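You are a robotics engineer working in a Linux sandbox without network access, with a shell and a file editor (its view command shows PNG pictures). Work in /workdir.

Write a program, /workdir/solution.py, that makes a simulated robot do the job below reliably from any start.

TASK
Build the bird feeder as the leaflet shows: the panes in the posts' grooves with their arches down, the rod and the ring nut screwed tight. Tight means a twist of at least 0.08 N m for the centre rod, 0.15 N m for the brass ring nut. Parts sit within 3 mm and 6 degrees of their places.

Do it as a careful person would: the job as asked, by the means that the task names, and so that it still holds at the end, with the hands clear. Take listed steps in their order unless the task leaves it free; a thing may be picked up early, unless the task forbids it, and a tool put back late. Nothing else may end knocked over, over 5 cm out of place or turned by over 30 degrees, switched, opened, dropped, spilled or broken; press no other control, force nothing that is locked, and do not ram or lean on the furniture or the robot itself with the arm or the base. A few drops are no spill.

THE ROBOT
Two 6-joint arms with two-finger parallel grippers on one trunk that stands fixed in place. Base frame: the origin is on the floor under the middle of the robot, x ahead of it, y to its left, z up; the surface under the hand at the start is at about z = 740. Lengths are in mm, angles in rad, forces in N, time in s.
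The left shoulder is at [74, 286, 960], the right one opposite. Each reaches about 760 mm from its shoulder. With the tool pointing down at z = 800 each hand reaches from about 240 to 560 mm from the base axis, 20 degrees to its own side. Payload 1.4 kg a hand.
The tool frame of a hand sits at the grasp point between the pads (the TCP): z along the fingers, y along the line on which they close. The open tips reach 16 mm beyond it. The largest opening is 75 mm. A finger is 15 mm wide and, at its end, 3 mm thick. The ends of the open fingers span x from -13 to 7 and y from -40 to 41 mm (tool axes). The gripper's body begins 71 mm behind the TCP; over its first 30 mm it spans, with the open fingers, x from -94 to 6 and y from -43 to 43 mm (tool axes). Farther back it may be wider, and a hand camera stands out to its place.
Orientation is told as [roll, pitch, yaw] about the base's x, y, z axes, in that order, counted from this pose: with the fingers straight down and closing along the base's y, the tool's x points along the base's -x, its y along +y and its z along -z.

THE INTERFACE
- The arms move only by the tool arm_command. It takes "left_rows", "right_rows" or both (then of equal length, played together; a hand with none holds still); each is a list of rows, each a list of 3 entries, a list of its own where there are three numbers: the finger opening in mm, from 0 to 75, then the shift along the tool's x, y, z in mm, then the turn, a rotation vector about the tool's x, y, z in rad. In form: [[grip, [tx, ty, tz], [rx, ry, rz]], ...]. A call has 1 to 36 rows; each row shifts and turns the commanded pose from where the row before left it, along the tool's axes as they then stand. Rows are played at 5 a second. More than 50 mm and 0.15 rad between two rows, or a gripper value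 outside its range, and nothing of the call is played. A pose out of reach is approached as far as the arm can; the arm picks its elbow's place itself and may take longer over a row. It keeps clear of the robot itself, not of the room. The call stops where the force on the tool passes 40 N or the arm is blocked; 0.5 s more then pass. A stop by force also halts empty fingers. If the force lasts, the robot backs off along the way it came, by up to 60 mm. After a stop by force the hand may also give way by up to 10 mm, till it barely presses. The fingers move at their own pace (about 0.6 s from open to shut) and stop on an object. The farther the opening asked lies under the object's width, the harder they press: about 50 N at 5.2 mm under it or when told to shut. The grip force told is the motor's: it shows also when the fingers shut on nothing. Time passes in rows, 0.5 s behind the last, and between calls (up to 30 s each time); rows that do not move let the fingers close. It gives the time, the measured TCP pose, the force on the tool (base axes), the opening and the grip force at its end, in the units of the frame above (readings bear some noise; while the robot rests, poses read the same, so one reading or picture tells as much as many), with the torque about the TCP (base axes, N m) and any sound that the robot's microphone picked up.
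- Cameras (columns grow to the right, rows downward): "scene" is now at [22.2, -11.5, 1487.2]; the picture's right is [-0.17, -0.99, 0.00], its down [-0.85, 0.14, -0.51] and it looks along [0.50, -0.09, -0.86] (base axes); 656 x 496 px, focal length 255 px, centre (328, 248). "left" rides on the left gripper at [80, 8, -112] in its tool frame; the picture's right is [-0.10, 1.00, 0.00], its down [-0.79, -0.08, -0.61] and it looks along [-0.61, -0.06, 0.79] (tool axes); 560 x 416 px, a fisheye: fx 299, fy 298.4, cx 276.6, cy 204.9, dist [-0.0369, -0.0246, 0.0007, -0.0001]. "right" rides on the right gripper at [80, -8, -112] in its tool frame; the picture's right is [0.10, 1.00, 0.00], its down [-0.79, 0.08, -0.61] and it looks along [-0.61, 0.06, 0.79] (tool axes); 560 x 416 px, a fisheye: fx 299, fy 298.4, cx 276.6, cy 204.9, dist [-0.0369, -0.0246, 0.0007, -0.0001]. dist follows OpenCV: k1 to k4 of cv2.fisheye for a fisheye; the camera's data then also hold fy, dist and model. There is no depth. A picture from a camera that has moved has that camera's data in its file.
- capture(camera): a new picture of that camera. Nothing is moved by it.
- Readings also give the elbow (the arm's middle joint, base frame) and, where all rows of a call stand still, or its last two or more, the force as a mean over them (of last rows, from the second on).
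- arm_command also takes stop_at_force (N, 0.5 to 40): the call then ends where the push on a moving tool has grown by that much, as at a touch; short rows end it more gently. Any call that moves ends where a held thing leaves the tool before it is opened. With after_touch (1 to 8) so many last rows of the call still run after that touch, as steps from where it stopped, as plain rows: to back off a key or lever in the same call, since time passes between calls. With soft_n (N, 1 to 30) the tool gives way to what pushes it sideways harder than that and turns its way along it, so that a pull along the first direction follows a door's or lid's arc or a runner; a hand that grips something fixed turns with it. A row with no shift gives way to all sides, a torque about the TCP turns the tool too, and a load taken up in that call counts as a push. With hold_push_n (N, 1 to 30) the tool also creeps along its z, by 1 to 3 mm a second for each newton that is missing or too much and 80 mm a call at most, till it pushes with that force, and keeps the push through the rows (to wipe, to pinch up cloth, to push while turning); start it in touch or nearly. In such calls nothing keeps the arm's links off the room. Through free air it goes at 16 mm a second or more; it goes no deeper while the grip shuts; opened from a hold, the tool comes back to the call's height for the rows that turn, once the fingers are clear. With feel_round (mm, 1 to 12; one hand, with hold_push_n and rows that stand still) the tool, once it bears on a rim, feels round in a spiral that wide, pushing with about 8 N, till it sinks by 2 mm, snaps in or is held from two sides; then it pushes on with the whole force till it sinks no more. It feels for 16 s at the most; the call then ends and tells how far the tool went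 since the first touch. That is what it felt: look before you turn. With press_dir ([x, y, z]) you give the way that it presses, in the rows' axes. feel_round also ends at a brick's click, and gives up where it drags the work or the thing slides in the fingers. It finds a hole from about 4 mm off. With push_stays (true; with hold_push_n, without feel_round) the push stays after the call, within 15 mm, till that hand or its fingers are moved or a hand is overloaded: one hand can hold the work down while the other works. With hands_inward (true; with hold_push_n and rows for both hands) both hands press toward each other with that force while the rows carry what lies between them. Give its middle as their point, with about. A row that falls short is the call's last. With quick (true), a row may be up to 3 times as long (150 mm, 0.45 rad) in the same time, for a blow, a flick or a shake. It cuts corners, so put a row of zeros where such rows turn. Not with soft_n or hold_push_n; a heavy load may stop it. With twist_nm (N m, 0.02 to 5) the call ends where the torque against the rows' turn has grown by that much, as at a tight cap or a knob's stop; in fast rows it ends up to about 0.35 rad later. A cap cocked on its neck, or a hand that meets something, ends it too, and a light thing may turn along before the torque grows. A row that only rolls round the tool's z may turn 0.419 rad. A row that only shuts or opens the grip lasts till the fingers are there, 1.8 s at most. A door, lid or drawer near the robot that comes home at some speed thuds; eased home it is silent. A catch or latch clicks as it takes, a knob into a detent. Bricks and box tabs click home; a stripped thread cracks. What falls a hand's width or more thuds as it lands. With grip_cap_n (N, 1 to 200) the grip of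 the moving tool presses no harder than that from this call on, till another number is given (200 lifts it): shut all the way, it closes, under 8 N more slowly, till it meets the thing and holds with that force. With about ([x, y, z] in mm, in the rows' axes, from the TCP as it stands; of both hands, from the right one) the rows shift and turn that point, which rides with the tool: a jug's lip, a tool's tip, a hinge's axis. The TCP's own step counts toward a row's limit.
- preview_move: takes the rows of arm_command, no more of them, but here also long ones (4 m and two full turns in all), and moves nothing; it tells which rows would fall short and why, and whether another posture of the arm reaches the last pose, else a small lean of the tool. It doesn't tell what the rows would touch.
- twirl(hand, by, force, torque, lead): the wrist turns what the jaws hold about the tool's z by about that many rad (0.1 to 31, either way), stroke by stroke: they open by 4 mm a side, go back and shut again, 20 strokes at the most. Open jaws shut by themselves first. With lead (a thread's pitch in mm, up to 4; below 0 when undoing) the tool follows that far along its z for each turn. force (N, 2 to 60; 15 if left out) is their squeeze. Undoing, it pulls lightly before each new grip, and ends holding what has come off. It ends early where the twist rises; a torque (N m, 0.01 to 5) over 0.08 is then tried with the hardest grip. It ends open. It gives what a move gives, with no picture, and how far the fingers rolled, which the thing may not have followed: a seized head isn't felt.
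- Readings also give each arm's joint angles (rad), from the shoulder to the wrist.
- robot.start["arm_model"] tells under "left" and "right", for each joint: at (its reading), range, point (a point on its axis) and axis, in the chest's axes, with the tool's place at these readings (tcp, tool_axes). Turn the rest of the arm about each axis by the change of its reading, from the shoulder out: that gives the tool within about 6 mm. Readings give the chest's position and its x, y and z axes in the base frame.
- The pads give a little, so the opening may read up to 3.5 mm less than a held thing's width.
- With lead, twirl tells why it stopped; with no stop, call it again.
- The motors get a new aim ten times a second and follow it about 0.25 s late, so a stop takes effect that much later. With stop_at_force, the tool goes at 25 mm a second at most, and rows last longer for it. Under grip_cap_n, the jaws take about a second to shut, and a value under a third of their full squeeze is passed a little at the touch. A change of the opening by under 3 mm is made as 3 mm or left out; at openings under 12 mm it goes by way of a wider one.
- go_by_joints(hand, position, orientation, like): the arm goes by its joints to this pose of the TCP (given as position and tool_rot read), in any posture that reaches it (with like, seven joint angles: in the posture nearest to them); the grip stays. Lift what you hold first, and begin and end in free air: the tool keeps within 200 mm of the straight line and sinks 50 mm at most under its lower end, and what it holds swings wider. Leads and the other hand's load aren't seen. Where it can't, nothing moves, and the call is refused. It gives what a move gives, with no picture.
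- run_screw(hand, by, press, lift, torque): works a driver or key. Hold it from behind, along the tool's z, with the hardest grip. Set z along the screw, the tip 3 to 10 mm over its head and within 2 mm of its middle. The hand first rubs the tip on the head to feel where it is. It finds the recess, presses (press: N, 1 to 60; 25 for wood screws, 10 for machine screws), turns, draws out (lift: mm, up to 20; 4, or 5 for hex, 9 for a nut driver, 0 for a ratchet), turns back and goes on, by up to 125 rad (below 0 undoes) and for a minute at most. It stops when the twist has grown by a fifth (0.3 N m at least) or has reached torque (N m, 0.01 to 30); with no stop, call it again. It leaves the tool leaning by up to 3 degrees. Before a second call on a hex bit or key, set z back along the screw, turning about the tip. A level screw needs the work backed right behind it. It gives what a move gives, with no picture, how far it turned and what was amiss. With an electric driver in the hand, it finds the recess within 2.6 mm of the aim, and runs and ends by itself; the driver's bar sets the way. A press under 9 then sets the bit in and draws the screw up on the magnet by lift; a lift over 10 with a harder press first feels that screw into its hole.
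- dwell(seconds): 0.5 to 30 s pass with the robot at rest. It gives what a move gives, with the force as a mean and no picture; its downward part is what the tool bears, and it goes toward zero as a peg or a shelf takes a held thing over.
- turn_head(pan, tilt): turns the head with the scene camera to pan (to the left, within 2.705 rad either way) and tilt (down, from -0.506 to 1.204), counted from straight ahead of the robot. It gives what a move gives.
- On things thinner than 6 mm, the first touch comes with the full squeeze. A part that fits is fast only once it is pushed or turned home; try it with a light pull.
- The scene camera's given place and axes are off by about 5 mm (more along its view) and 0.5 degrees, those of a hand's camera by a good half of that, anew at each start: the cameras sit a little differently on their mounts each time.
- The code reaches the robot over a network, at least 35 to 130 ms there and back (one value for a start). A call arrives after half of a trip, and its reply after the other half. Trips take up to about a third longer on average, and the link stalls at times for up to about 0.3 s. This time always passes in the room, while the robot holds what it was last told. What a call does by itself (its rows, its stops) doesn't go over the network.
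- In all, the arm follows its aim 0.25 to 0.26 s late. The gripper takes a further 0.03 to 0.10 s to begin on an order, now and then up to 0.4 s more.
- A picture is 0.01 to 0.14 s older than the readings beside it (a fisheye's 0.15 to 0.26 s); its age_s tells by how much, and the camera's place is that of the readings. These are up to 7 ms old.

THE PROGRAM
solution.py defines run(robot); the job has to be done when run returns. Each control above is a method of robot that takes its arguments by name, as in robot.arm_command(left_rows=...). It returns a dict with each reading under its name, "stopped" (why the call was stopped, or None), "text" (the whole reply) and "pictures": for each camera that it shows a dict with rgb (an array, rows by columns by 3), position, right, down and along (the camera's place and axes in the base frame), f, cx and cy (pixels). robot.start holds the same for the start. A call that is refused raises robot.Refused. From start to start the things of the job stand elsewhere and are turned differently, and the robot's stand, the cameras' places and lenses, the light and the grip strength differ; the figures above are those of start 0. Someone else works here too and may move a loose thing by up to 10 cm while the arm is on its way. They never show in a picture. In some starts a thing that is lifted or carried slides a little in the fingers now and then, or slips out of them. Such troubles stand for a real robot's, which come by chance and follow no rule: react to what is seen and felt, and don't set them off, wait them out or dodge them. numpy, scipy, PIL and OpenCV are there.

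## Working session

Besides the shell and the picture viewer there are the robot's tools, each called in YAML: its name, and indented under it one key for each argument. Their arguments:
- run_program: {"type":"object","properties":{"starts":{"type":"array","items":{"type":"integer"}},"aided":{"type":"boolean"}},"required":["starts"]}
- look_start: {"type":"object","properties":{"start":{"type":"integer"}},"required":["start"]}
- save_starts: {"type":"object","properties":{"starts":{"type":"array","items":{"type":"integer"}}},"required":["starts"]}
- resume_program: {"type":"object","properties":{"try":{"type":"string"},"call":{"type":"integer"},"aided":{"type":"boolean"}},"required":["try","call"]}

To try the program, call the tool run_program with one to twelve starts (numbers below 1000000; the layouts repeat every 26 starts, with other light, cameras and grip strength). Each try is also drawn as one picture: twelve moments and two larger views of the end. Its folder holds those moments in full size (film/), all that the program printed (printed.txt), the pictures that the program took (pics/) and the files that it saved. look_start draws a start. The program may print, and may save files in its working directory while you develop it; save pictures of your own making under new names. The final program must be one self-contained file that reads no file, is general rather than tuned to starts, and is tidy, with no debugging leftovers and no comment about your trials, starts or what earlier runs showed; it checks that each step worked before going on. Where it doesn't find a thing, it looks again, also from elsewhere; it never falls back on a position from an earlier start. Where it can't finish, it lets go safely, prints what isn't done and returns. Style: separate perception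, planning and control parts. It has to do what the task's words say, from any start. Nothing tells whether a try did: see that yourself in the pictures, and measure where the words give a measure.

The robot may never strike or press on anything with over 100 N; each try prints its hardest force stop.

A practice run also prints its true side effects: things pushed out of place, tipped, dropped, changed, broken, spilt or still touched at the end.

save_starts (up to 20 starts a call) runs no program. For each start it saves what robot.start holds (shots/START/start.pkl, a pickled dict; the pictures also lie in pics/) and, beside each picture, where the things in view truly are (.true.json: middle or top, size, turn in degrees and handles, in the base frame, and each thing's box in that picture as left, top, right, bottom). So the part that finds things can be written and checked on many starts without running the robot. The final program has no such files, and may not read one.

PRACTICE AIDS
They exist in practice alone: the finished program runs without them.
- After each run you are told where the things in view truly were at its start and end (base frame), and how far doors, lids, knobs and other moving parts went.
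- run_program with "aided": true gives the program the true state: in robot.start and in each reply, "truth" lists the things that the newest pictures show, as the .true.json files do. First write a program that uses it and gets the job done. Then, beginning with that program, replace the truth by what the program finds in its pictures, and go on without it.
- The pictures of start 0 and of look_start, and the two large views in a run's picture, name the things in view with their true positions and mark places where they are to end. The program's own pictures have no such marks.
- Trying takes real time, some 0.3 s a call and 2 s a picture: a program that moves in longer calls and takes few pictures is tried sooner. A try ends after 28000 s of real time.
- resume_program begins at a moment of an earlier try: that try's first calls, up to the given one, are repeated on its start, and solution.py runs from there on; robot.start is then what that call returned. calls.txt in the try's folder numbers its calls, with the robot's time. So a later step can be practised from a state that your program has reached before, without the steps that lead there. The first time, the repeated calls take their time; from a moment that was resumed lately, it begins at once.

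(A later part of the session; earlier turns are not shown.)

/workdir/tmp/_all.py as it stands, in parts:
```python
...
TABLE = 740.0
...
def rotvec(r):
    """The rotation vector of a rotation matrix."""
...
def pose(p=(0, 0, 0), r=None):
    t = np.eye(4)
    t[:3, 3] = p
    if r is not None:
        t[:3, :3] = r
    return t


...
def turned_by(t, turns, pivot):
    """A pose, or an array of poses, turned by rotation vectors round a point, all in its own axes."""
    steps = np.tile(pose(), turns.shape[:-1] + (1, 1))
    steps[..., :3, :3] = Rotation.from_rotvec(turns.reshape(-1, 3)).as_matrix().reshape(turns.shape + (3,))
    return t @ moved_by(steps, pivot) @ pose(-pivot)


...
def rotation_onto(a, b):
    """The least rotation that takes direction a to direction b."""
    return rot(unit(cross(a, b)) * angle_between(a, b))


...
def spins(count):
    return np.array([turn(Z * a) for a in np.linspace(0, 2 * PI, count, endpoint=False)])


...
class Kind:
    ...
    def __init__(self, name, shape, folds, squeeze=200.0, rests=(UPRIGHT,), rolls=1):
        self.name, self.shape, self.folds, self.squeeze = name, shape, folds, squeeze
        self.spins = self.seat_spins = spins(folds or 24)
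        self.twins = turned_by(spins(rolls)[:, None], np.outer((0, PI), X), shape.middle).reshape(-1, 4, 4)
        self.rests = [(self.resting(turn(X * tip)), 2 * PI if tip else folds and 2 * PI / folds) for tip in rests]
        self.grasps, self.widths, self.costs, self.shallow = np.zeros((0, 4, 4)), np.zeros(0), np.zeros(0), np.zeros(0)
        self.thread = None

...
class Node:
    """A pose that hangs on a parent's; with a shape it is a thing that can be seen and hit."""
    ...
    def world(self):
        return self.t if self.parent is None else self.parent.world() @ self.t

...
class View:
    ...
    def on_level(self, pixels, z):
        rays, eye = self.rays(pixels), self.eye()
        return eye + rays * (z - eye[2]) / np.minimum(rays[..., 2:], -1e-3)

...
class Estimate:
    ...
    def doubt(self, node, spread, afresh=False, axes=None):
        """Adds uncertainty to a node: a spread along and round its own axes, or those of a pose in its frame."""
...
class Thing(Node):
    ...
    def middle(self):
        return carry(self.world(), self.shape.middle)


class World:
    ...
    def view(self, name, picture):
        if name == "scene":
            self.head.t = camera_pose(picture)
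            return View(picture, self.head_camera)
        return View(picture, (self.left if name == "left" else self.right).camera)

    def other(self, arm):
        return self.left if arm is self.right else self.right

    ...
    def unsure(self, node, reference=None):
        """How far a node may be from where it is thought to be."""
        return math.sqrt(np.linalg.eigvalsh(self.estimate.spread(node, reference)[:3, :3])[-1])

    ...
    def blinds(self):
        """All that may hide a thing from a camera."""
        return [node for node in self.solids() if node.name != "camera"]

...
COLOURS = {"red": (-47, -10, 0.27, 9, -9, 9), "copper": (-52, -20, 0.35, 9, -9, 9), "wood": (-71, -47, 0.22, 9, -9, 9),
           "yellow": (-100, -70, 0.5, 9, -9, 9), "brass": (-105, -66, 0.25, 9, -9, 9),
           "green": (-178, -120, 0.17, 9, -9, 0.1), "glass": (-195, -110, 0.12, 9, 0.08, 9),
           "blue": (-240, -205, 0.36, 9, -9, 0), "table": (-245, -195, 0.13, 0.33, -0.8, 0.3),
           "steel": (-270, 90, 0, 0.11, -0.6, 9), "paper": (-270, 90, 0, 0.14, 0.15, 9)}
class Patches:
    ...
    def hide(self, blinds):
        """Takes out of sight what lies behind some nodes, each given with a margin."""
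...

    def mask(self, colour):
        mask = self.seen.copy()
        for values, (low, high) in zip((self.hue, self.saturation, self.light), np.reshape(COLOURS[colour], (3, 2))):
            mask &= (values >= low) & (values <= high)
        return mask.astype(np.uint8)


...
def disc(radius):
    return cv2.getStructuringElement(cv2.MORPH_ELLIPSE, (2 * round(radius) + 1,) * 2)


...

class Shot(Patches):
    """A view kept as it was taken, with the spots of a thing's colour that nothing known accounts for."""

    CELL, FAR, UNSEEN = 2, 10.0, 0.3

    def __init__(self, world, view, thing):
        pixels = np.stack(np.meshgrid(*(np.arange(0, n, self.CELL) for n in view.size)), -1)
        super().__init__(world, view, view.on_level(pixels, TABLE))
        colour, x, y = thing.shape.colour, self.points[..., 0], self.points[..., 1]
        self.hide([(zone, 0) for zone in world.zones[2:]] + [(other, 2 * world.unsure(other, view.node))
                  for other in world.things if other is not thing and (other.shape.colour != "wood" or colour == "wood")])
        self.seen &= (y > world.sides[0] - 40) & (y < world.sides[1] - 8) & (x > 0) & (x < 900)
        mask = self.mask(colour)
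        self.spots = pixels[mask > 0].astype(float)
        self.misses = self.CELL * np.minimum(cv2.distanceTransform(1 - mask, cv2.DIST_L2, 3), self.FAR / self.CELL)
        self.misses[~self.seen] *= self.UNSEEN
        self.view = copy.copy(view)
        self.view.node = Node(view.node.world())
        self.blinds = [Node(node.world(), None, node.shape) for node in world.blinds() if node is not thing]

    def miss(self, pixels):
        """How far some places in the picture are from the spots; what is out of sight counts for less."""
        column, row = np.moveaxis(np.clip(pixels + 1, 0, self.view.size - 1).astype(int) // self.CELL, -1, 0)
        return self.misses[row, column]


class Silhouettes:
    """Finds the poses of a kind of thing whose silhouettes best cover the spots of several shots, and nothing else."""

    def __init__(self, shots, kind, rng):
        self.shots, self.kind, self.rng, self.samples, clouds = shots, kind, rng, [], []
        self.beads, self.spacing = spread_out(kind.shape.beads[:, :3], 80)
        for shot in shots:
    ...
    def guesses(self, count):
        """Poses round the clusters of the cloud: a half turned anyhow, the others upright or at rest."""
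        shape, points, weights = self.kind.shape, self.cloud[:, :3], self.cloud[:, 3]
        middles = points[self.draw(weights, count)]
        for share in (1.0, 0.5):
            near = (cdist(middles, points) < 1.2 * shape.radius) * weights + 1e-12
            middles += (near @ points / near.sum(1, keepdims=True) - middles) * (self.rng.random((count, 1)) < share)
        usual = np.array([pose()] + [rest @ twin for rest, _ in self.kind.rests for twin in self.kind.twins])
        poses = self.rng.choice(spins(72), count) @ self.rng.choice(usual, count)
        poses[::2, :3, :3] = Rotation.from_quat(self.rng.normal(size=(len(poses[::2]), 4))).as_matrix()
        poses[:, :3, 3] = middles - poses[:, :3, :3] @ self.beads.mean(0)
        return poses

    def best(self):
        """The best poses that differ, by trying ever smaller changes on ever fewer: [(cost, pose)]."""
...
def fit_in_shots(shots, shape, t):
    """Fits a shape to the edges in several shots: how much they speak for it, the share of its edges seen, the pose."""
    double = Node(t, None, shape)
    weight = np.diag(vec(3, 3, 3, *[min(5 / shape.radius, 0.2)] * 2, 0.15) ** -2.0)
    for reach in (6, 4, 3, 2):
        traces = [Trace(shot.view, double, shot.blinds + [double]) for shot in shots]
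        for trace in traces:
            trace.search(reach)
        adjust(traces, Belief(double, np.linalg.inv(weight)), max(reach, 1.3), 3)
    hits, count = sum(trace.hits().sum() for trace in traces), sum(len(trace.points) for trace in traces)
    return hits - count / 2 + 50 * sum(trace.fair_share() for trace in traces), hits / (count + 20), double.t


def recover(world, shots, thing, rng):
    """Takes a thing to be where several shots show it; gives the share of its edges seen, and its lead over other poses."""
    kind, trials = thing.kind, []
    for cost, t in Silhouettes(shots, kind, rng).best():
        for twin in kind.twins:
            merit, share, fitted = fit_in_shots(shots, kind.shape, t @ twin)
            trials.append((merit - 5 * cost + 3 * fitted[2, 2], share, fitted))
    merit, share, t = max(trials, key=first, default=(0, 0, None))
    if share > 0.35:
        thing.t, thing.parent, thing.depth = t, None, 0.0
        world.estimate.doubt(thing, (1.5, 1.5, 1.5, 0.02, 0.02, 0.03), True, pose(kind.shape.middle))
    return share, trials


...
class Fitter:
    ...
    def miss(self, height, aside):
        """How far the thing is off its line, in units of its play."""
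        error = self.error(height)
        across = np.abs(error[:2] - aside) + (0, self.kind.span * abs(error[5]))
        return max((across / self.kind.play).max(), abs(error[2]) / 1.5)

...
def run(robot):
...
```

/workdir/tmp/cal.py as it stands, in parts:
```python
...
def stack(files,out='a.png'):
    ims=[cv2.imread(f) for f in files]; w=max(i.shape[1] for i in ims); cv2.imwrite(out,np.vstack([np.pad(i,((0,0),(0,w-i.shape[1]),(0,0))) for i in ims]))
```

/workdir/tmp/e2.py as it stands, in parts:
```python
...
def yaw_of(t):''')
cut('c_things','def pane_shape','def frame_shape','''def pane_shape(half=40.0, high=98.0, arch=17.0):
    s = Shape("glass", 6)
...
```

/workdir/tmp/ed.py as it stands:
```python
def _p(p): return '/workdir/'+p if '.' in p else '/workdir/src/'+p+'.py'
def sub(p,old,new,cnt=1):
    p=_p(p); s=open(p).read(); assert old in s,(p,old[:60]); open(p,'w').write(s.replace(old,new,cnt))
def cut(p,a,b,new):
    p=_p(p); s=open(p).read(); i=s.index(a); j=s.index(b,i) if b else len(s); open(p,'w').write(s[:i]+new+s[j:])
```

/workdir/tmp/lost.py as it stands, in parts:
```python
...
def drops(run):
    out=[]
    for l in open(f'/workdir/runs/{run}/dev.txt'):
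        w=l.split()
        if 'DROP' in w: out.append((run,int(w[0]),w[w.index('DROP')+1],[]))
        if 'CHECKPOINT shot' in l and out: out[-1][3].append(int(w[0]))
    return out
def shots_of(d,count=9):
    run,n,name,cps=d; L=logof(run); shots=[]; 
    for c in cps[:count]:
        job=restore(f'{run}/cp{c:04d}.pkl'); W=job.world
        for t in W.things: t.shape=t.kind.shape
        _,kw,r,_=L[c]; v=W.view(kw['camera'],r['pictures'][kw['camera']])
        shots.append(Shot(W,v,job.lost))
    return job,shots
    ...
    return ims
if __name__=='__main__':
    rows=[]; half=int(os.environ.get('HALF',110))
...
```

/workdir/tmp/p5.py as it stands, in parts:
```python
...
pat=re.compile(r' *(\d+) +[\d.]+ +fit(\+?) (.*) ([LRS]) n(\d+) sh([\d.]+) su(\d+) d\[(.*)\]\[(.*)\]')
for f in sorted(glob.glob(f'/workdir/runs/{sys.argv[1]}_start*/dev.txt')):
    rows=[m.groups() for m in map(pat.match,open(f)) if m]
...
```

View /workdir/tmp/o.png

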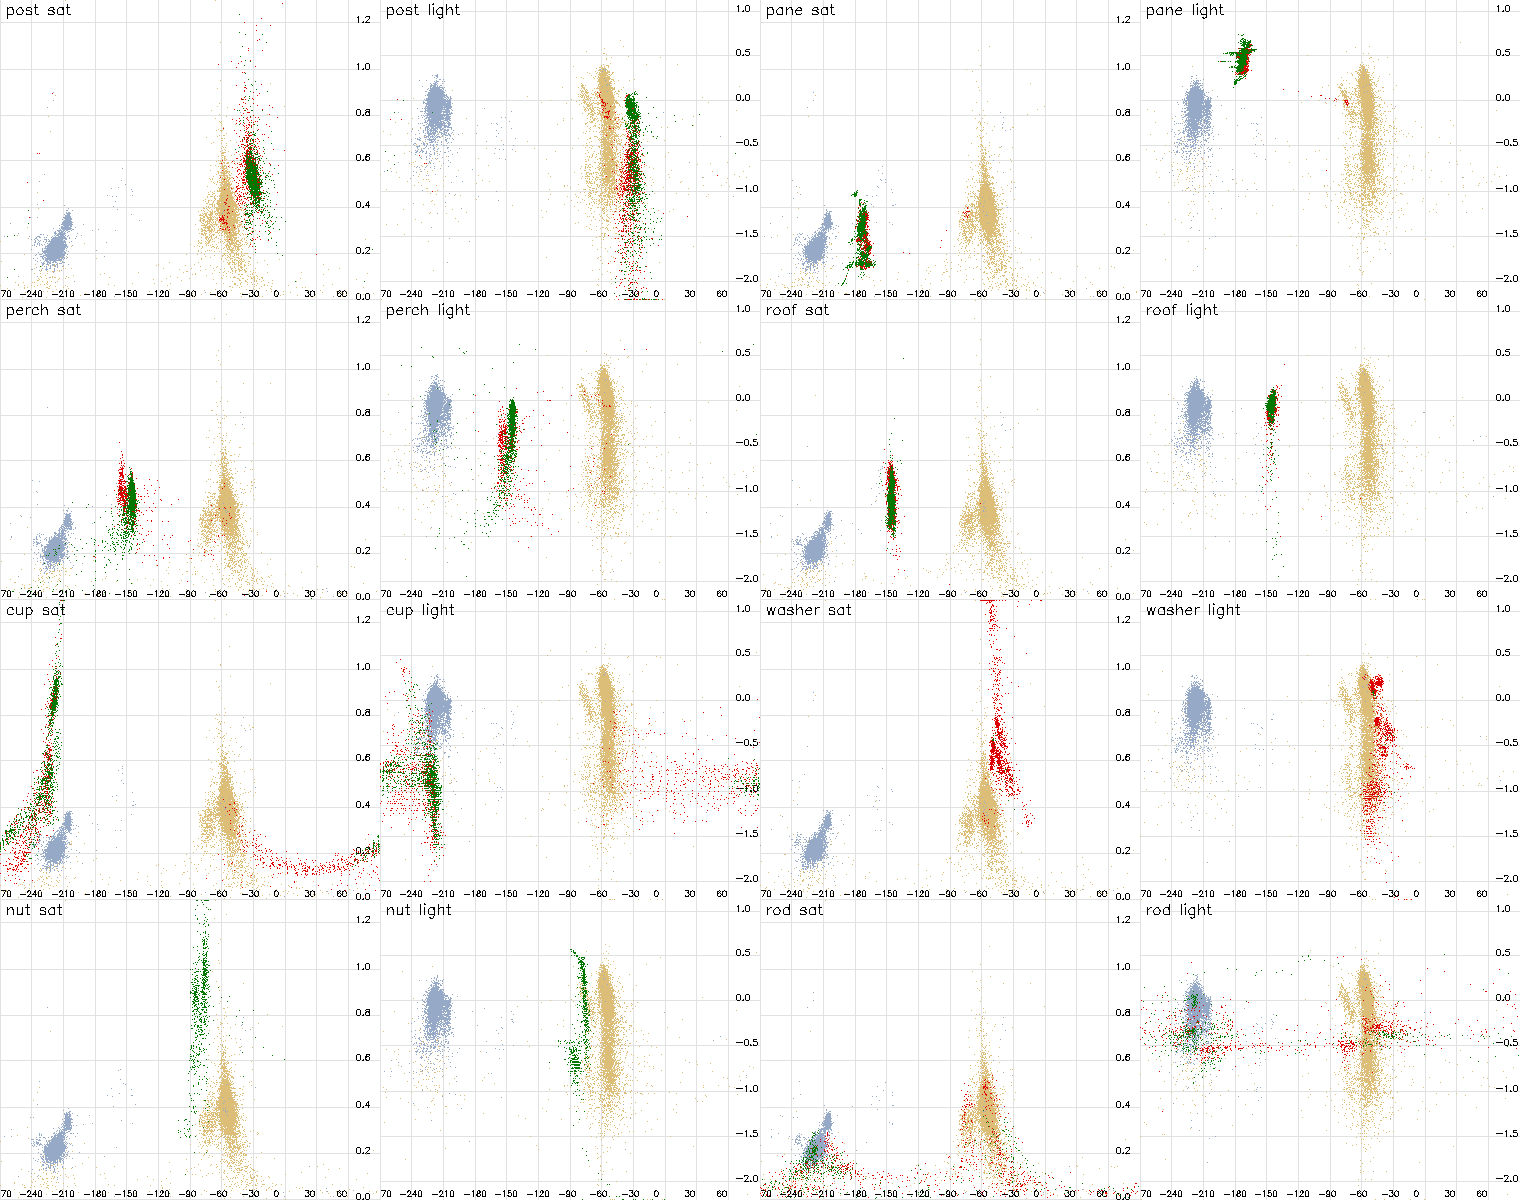

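```bash
cd /workdir/tmp; cat > e4.py <<'E'
from ed import *
sub('g_find','''    def mask(self, colour):
        mask = self.seen.copy()
        for values, (low, high) in zip((self.hue, self.saturation, self.light), np.reshape(COLOURS[colour], (3, 2))):
''','''    def mask(self, colour, ranges=COLOURS):
        mask = self.seen.copy()
        for values, (low, high) in zip((self.hue, self.saturation, self.light), np.reshape(ranges[colour], (3, 2))):
''')
cut('h_lost','class Shot(','    def miss(','''class Shot(Patches):
    """A view kept as it was taken, with the spots of a thing's colour that nothing known accounts for.

    Shiny things take on other colours; their spots are those that look like neither the table nor wood.
    """

    CELL, FAR, UNSEEN = 2, 10.0, 0.3
    ON_WOOD = {**COLOURS, "red": (-43, -5, 0.33, 9, -9, 9), "copper": (-53, -10, 0.55, 9, -9, 9),
               "brass": (-105, -66, 0.5, 9, -9, 9)}
    BACKGROUND = {"table": (-236, -195, 0.13, 0.39, -9, 9), "wood": (-82, -25, 0.17, 9, -9, 9),
                  "shade": (-270, 90, 0, 0.39, -9, -1.2)}

    def __init__(self, world, view, thing):
        pixels = np.stack(np.meshgrid(*(np.arange(0, n, self.CELL) for n in view.size)), -1)
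        super().__init__(world, view, view.on_level(pixels, TABLE))
        colour, x, y = thing.shape.colour, self.points[..., 0], self.points[..., 1]
        others = [other for other in world.things if other is not thing and (other.shape.colour != "wood" or colour == "wood")]
        self.hide([(zone, 0) for zone in world.zones[2:]] + [(each, min(world.unsure(each, view.node), 6)) for each in others])
        self.seen &= (y > world.sides[0] + 8) & (y < world.sides[1] - 8) & (x > 0) & (x < 850)
        if colour in ("steel", "blue"):
            mask = self.seen & ~np.any([self.mask(name, self.BACKGROUND) for name in self.BACKGROUND], 0)
            mask = cv2.morphologyEx(mask.view(np.uint8), cv2.MORPH_OPEN, disc(1))
        else:
            mask = self.mask(colour, self.ON_WOOD)
        self.spots = pixels[mask > 0].astype(float)
        self.misses = self.CELL * np.minimum(cv2.distanceTransform(1 - mask, cv2.DIST_L2, 3), self.FAR / self.CELL)
        self.misses[~self.seen] *= self.UNSEEN
        self.view = copy.copy(view)
        self.view.node = Node(view.node.world())
        self.blinds = [Node(node.world(), None, node.shape) for node in world.blinds() if node is not thing]

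''')
sub('h_lost','for reach in (6, 4, 3, 2):','for reach in (9, 6, 4, 3, 2):')
sub('h_lost','''        usual = np.array([pose()] + [rest @ twin for rest, _ in self.kind.rests for twin in self.kind.twins])
        poses = self.rng.choice(spins(72), count) @ self.rng.choice(usual, count)
''','''        poses = self.rng.choice(spins(72), count) @ self.rng.choice(self.kind.stances, count)
''')
sub('c_things','''        self.grasps, self.widths, self.costs, self.shallow =''','''        self.stances = np.array([t @ twin for t in [pose()] + [rest for rest, _ in self.rests] for twin in self.twins])
        self.grasps, self.widths, self.costs, self.shallow =''')
cut('h_lost','def recover(','','''def settled(kind, t):
    """A pose turned round the thing's middle into the nearest of the stances that it may have on a level face."""
    ups = kind.stances[:, 2, :3]
    up = ups[(ups @ t[2, :3]).argmax()]
    return turned_by(t, rotvec(rotation_onto(up, t[2, :3])), kind.shape.middle)


def recover(world, shots, thing, rng):
    """Takes a thing to be where several shots show it; gives the share of its edges seen, and its lead over other poses."""
    kind, trials = thing.kind, []
    for cost, t in Silhouettes(shots, kind, rng).best():
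        for start in (t, settled(kind, t)):
            merit, share, fitted = fit_in_shots(shots, kind.shape, start)
            trials.append((merit - 5 * cost, share, fitted))
    merit, share, t = max(trials, key=first, default=(0, 0, None))
    if share > 0.25:
        trials = [fit_in_shots(shots, kind.shape, t @ twin) for twin in kind.twins]
        merit, share, t = max(trials, key=first)
    if share > 0.35:
        thing.t, thing.parent, thing.depth = t, None, 0.0
        world.estimate.doubt(thing, (1.5, 1.5, 1.5, 0.02, 0.02, 0.03), True, pose(kind.shape.middle))
    return share, trials
''')
E
python3 e4.py; cat > r4.py <<'E'
from lost import *
from multiprocessing import Pool
def one(run):
    out=[]
    for d in drops(run):
        if len(d[3])<3 or (len(sys.argv)>2 and d[2] not in sys.argv[2:]): continue
        job,shots=shots_of(d); W=job.world; th=job.lost; s=f'{run[4:]}/{d[1]} {d[2]}'
        for k in (3,len(shots)):
            t0=time.process_time(); share,tr=recover(W,shots[:k],th,np.random.default_rng(1)); m=sorted([round(x[0]) for x in tr])[::-1]
            s+=f' | {share:.2f} {th.middle().round().astype(int)} {th.t[2,:3].round(2)} {m[:3]}'
        out.append(' '.join(s.split()).replace('[ ','['))
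    return '\n'.join(out)
if __name__=='__main__':
    for s in Pool(2).map(one,sorted(os.path.basename(p) for p in glob.glob(f'/workdir/runs/{sys.argv[1]}_start*'))): print(s)
E
export OMP_NUM_THREADS=1 OPENBLAS_NUM_THREADS=1; time python3 r4.py 027 cup washer rod roof nut frame
```

```text
start1/33 washer | 0.76 [446 271 784] [-0.01 0.02 -1. ] [167, 164] | 0.78 [447 271 784] [0. 0.01 -1. ] [269, 261]
start1/76 roof | 0.88 [421 225 810] [0. -0.28 0.96] [318, -85] | 0.90 [421 225 810] [-0. -0.28 0.96] [536, -163]
start1/184 rod | 0.70 [411 46 847] [-0. -0. 1.] [169, 136] | 0.84 [411 46 830] [-0. 0. 1.] [424, 262]
start2/130 rod | 0.50 [347 -123 907] [0.08 0.02 1. ] [69, 65] | 0.57 [346 -119 898] [0. 0.01 1. ] [114, 66]
start2/154 cup | 0.70 [222 293 758] [0.01 0.02 1. ] [146, 115] | 0.74 [223 293 759] [0.02 -0. 1. ] [203, 149]
start2/173 frame | 0.87 [436 105 785] [-0. 0. 1.] [369, 161] | 0.85 [436 105 785] [-0. 0. 1.] [555, 258]
start3/34 washer | 0.63 [492 -14 770] [0.03 0.03 1. ] [132, 127] | 0.70 [491 -14 770] [0.01 -0.03 -1. ] [223, 223]
start3/124 frame | 0.59 [314 182 751] [0.01 -0.01 1. ] [161, 126] | 0.60 [315 183 748] [0. -0. 1.] [269, 192]
start3/186 roof | 0.90 [417 38 807] [-0.07 0.02 1. ] [348, -86] | 0.81 [418 35 765] [-0.08 -0.03 -1. ] [399, -160]
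start4/34 rod | 0.75 [469 -168 856] [0.01 -0.01 -1. ] [162, 152] | 0.78 [469 -169 847] [0. -0. -1.] [271, 262]
start4/73 frame | 0.89 [382 88 772] [0. 0.44 0.9 ] [397, 182] | 0.89 [382 88 772] [0. 0.44 0.9 ] [660, 315]
start4/173 roof | 0.86 [413 19 809] [-0.05 0.02 1. ] [308, -74] | 0.87 [413 20 810] [-0.06 0.02 1. ] [518, -133]
start5/33 nut | 0.65 [297 93 754] [0.15 0.99 0.01] [147, -13] | 0.63 [297 94 754] [0.17 0.99 0. ] [215, 40]
start5/93 cup | 0.68 [462 -129 774] [0.01 0.01 1. ] [153, 123] | 0.69 [462 -129 774] [-0.01 0.02 1. ] [251, 212]
start5/147 washer | 0.75 [347 -123 745] [-0.01 0.01 -1. ] [166, 162] | 0.52 [347 -123 745] [-0.08 0.1 0.99] [138, 123]
start6/56 cup | 0.78 [476 134 796] [0.01 -0.01 1. ] [197, 126] | 0.73 [476 134 796] [0. 0.01 1. ] [278, 209]
start6/133 rod | 0.49 [408 -95 755] [0.27 0.95 0.17] [93, 73] | 0.59 [410 -93 744] [0.01 1. 0.03] [165, 160]
real	0m50.091s
user	1m29.054s
sys	0m3.493s
```

```bash
cd /workdir; wc -l src/*.py; ls runs | tail -20; cat src/h_lost.py
```

```text
   160 src/a_geom.py
   156 src/b_shape.py
    54 src/c_robot.py
   335 src/c_things.py
   231 src/d_vision.py
   180 src/e_arm.py
   228 src/f_world.py
   272 src/g_find.py
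   158 src/h_lost.py
   216 src/i_route.py
   311 src/j_grasp.py
    71 src/k_site.py
   115 src/m_drive.py
   201 src/n_skills.py
   305 src/o_fit.py
   169 src/p_job.py
  3162 total
025_start8
025_start9
026_start13
026_start14
026_start15
026_start16
026_start17
026_start18
026_start19
026_start28
026_start29
026_start36
026_start37
026_start38
027_start1
027_start2
027_start3
027_start4
027_start5
027_start6


# ======================================================================================================================
# Perception: finding a thing in any pose, from several views
# ======================================================================================================================

class Shot(Patches):
    """A view kept as it was taken, with the spots of a thing's colour that nothing known accounts for.

    Shiny things take on other colours; their spots are those that look like neither the table nor wood.
    """

    CELL, FAR, UNSEEN = 2, 10.0, 0.3
    ON_WOOD = {**COLOURS, "red": (-43, -5, 0.33, 9, -9, 9), "copper": (-53, -10, 0.55, 9, -9, 9),
               "brass": (-105, -66, 0.5, 9, -9, 9)}
    BACKGROUND = {"table": (-236, -195, 0.13, 0.39, -9, 9), "wood": (-82, -25, 0.17, 9, -9, 9),
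                  "shade": (-270, 90, 0, 0.39, -9, -1.2)}

    def __init__(self, world, view, thing):
        pixels = np.stack(np.meshgrid(*(np.arange(0, n, self.CELL) for n in view.size)), -1)
        super().__init__(world, view, view.on_level(pixels, TABLE))
        colour, x, y = thing.shape.colour, self.points[..., 0], self.points[..., 1]
        others = [other for other in world.things if other is not thing and (other.shape.colour != "wood" or colour == "wood")]
        self.hide([(zone, 0) for zone in world.zones[2:]] + [(each, min(world.unsure(each, view.node), 6)) for each in others])
        self.seen &= (y > world.sides[0] + 8) & (y < world.sides[1] - 8) & (x > 0) & (x < 850)
        if colour in ("steel", "blue"):
            mask = self.seen & ~np.any([self.mask(name, self.BACKGROUND) for name in self.BACKGROUND], 0)
            mask = cv2.morphologyEx(mask.view(np.uint8), cv2.MORPH_OPEN, disc(1))
        else:
            mask = self.mask(colour, self.ON_WOOD)
        self.spots = pixels[mask > 0].astype(float)
        self.misses = self.CELL * np.minimum(cv2.distanceTransform(1 - mask, cv2.DIST_L2, 3), self.FAR / self.CELL)
        self.misses[~self.seen] *= self.UNSEEN
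        self.view = copy.copy(view)
        self.view.node = Node(view.node.world())
        self.blinds = [Node(node.world(), None, node.shape) for node in world.blinds() if node is not thing]

    def miss(self, pixels):
        """How far some places in the picture are from the spots; what is out of sight counts for less."""
        column, row = np.moveaxis(np.clip(pixels + 1, 0, self.view.size - 1).astype(int) // self.CELL, -1, 0)
        return self.misses[row, column]


class Silhouettes:
    """Finds the poses of a kind of thing whose silhouettes best cover the spots of several shots, and nothing else."""

    def __init__(self, shots, kind, rng):
        self.shots, self.kind, self.rng, self.samples, clouds = shots, kind, rng, [], []
        self.beads, self.spacing = spread_out(kind.shape.beads[:, :3], 80)
        for shot in shots:
            spots = rng.permutation(shot.spots)[:400]
            points = shot.view.on_level(spots[:, None], TABLE + np.arange(2, TIP + 50, 4)[:, None])
            costs = sum(other.miss(other.view.project(points)) for other in shots) + rng.uniform(0, 1, points.shape[:2])
            weights = np.exp(-costs.min(1) / 4) * len(shot.spots) / max(len(spots), 1)
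            clouds.append(np.c_[points[np.arange(len(spots)), costs.argmin(1)], weights])
            self.samples.append((spots[self.draw(weights, 50)] if len(spots) else np.zeros((1, 2)), weights.sum()))
        self.cloud = np.vstack(clouds)

    def draw(self, weights, count):
        return self.rng.choice(len(weights), count, p=weights / weights.sum())

    def costs(self, poses):
        points = self.beads @ poses[:, :3, :3].transpose(0, 2, 1) + poses[:, None, :3, 3]
        costs, most = np.maximum(TABLE - points[..., 2].min(1) - 1, 0), max(amount for _, amount in self.samples)
        for shot, (spots, amount) in zip(self.shots, self.samples):
            pixels, spots = shot.view.project(points).astype(np.float32), spots.astype(np.float32)
            squares = ((pixels ** 2).sum(2, keepdims=True) - 2 * pixels @ spots.T).min(1) + (spots ** 2).sum(1)
            slack = 0.7 * self.spacing * shot.view.focal[0] / np.linalg.norm(points.mean(1) - shot.eye, axis=1)
            bare = np.clip(np.sqrt(np.abs(squares)) - slack[:, None], 0, Shot.FAR).mean(1)
            costs += shot.miss(pixels).mean(1) + bare * amount / (amount + 0.2 * most)
        return costs

    def guesses(self, count):
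        """Poses round the clusters of the cloud: a half turned anyhow, the others upright or at rest."""
        shape, points, weights = self.kind.shape, self.cloud[:, :3], self.cloud[:, 3]
        middles = points[self.draw(weights, count)]
        for share in (1.0, 0.5):
            near = (cdist(middles, points) < 1.2 * shape.radius) * weights + 1e-12
            middles += (near @ points / near.sum(1, keepdims=True) - middles) * (self.rng.random((count, 1)) < share)
        poses = self.rng.choice(spins(72), count) @ self.rng.choice(self.kind.stances, count)
        poses[::2, :3, :3] = Rotation.from_quat(self.rng.normal(size=(len(poses[::2]), 4))).as_matrix()
        poses[:, :3, 3] = middles - poses[:, :3, :3] @ self.beads.mean(0)
        return poses

    def best(self):
        """The best poses that differ, by trying ever smaller changes on ever fewer: [(cost, pose)]."""
        if not len(self.cloud):
            return []
        middle, poses = self.beads.mean(0), self.guesses(3000)
        levers = np.sqrt((cross((self.beads - middle)[:, None], np.eye(3)) ** 2).sum(2).mean(0))
        costs = self.costs(poses)
        for count, size in zip(np.geomspace(80, 8, 24).astype(int), np.geomspace(6, 0.6, 24)):
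            poses = poses[self.distinct(poses, costs, count, 4 + size)]
            changes = self.rng.normal(0, size, (len(poses), 1000 // count, 6))
            changes *= self.rng.random(changes.shape) < 0.6
            changes[:, 0] = 0
            trials = moved_by(turned_by(poses[:, None], changes[..., 3:] / levers, middle), changes[..., :3])
            costs = self.costs(trials.reshape(-1, 4, 4)).reshape(trials.shape[:2])
            poses, costs = trials[np.arange(len(poses)), costs.argmin(1)], costs.min(1)
        return [(costs[i], poses[i]) for i in self.distinct(poses, costs, 4, 3) if costs[i] < costs.min() + 4]

    def distinct(self, poses, costs, count, apart):
        """The cheapest of some poses, without those that fill the same space as a cheaper one."""
        chosen, filled = [], []
        for i in np.argsort(costs):
            points = carry(poses[i], self.beads)
            if all(cdist(points[:12], other).min(1).max() > apart + 0.5 * self.spacing for other in filled):
                chosen.append(i)
                filled.append(points)
            if len(chosen) == count:
                break
        return chosen


def spread_out(points, count):
    """So many of some points that lie far apart, the farthest first, and how far apart the last ones are."""
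    chosen, gaps = [], np.linalg.norm(points - points.mean(0), axis=1)
    while len(chosen) < count and gaps.max() > 0:
        chosen.append(points[gaps.argmax()])
        spacing, gaps = gaps.max(), np.minimum(gaps if len(chosen) > 1 else np.inf, cdist(points, chosen[-1:])[:, 0])
    return np.array(chosen), spacing


def fit_in_shots(shots, shape, t):
    """Fits a shape to the edges in several shots: how much they speak for it, the share of its edges seen, the pose."""
    double = Node(t, None, shape)
    weight = np.diag(vec(3, 3, 3, *[min(5 / shape.radius, 0.2)] * 2, 0.15) ** -2.0)
    for reach in (9, 6, 4, 3, 2):
        traces = [Trace(shot.view, double, shot.blinds + [double]) for shot in shots]
        for trace in traces:
            trace.search(reach)
        adjust(traces, Belief(double, np.linalg.inv(weight)), max(reach, 1.3), 3)
    hits, count = sum(trace.hits().sum() for trace in traces), sum(len(trace.points) for trace in traces)
    return hits - count / 2 + 50 * sum(trace.fair_share() for trace in traces), hits / (count + 20), double.t


def settled(kind, t):
    """A pose turned round the thing's middle into the nearest of the stances that it may have on a level face."""
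    ups = kind.stances[:, 2, :3]
    up = ups[(ups @ t[2, :3]).argmax()]
    return turned_by(t, rotvec(rotation_onto(up, t[2, :3])), kind.shape.middle)


def recover(world, shots, thing, rng):
    """Takes a thing to be where several shots show it; gives the share of its edges seen, and its lead over other poses."""
    kind, trials = thing.kind, []
    for cost, t in Silhouettes(shots, kind, rng).best():
        for start in (t, settled(kind, t)):
            merit, share, fitted = fit_in_shots(shots, kind.shape, start)
            trials.append((merit - 5 * cost, share, fitted))
    merit, share, t = max(trials, key=first, default=(0, 0, None))
    if share > 0.25:
        trials = [fit_in_shots(shots, kind.shape, t @ twin) for twin in kind.twins]
        merit, share, t = max(trials, key=first)
    if share > 0.35:
        thing.t, thing.parent, thing.depth = t, None, 0.0
        world.estimate.doubt(thing, (1.5, 1.5, 1.5, 0.02, 0.02, 0.03), True, pose(kind.shape.middle))
    return share, trials
```

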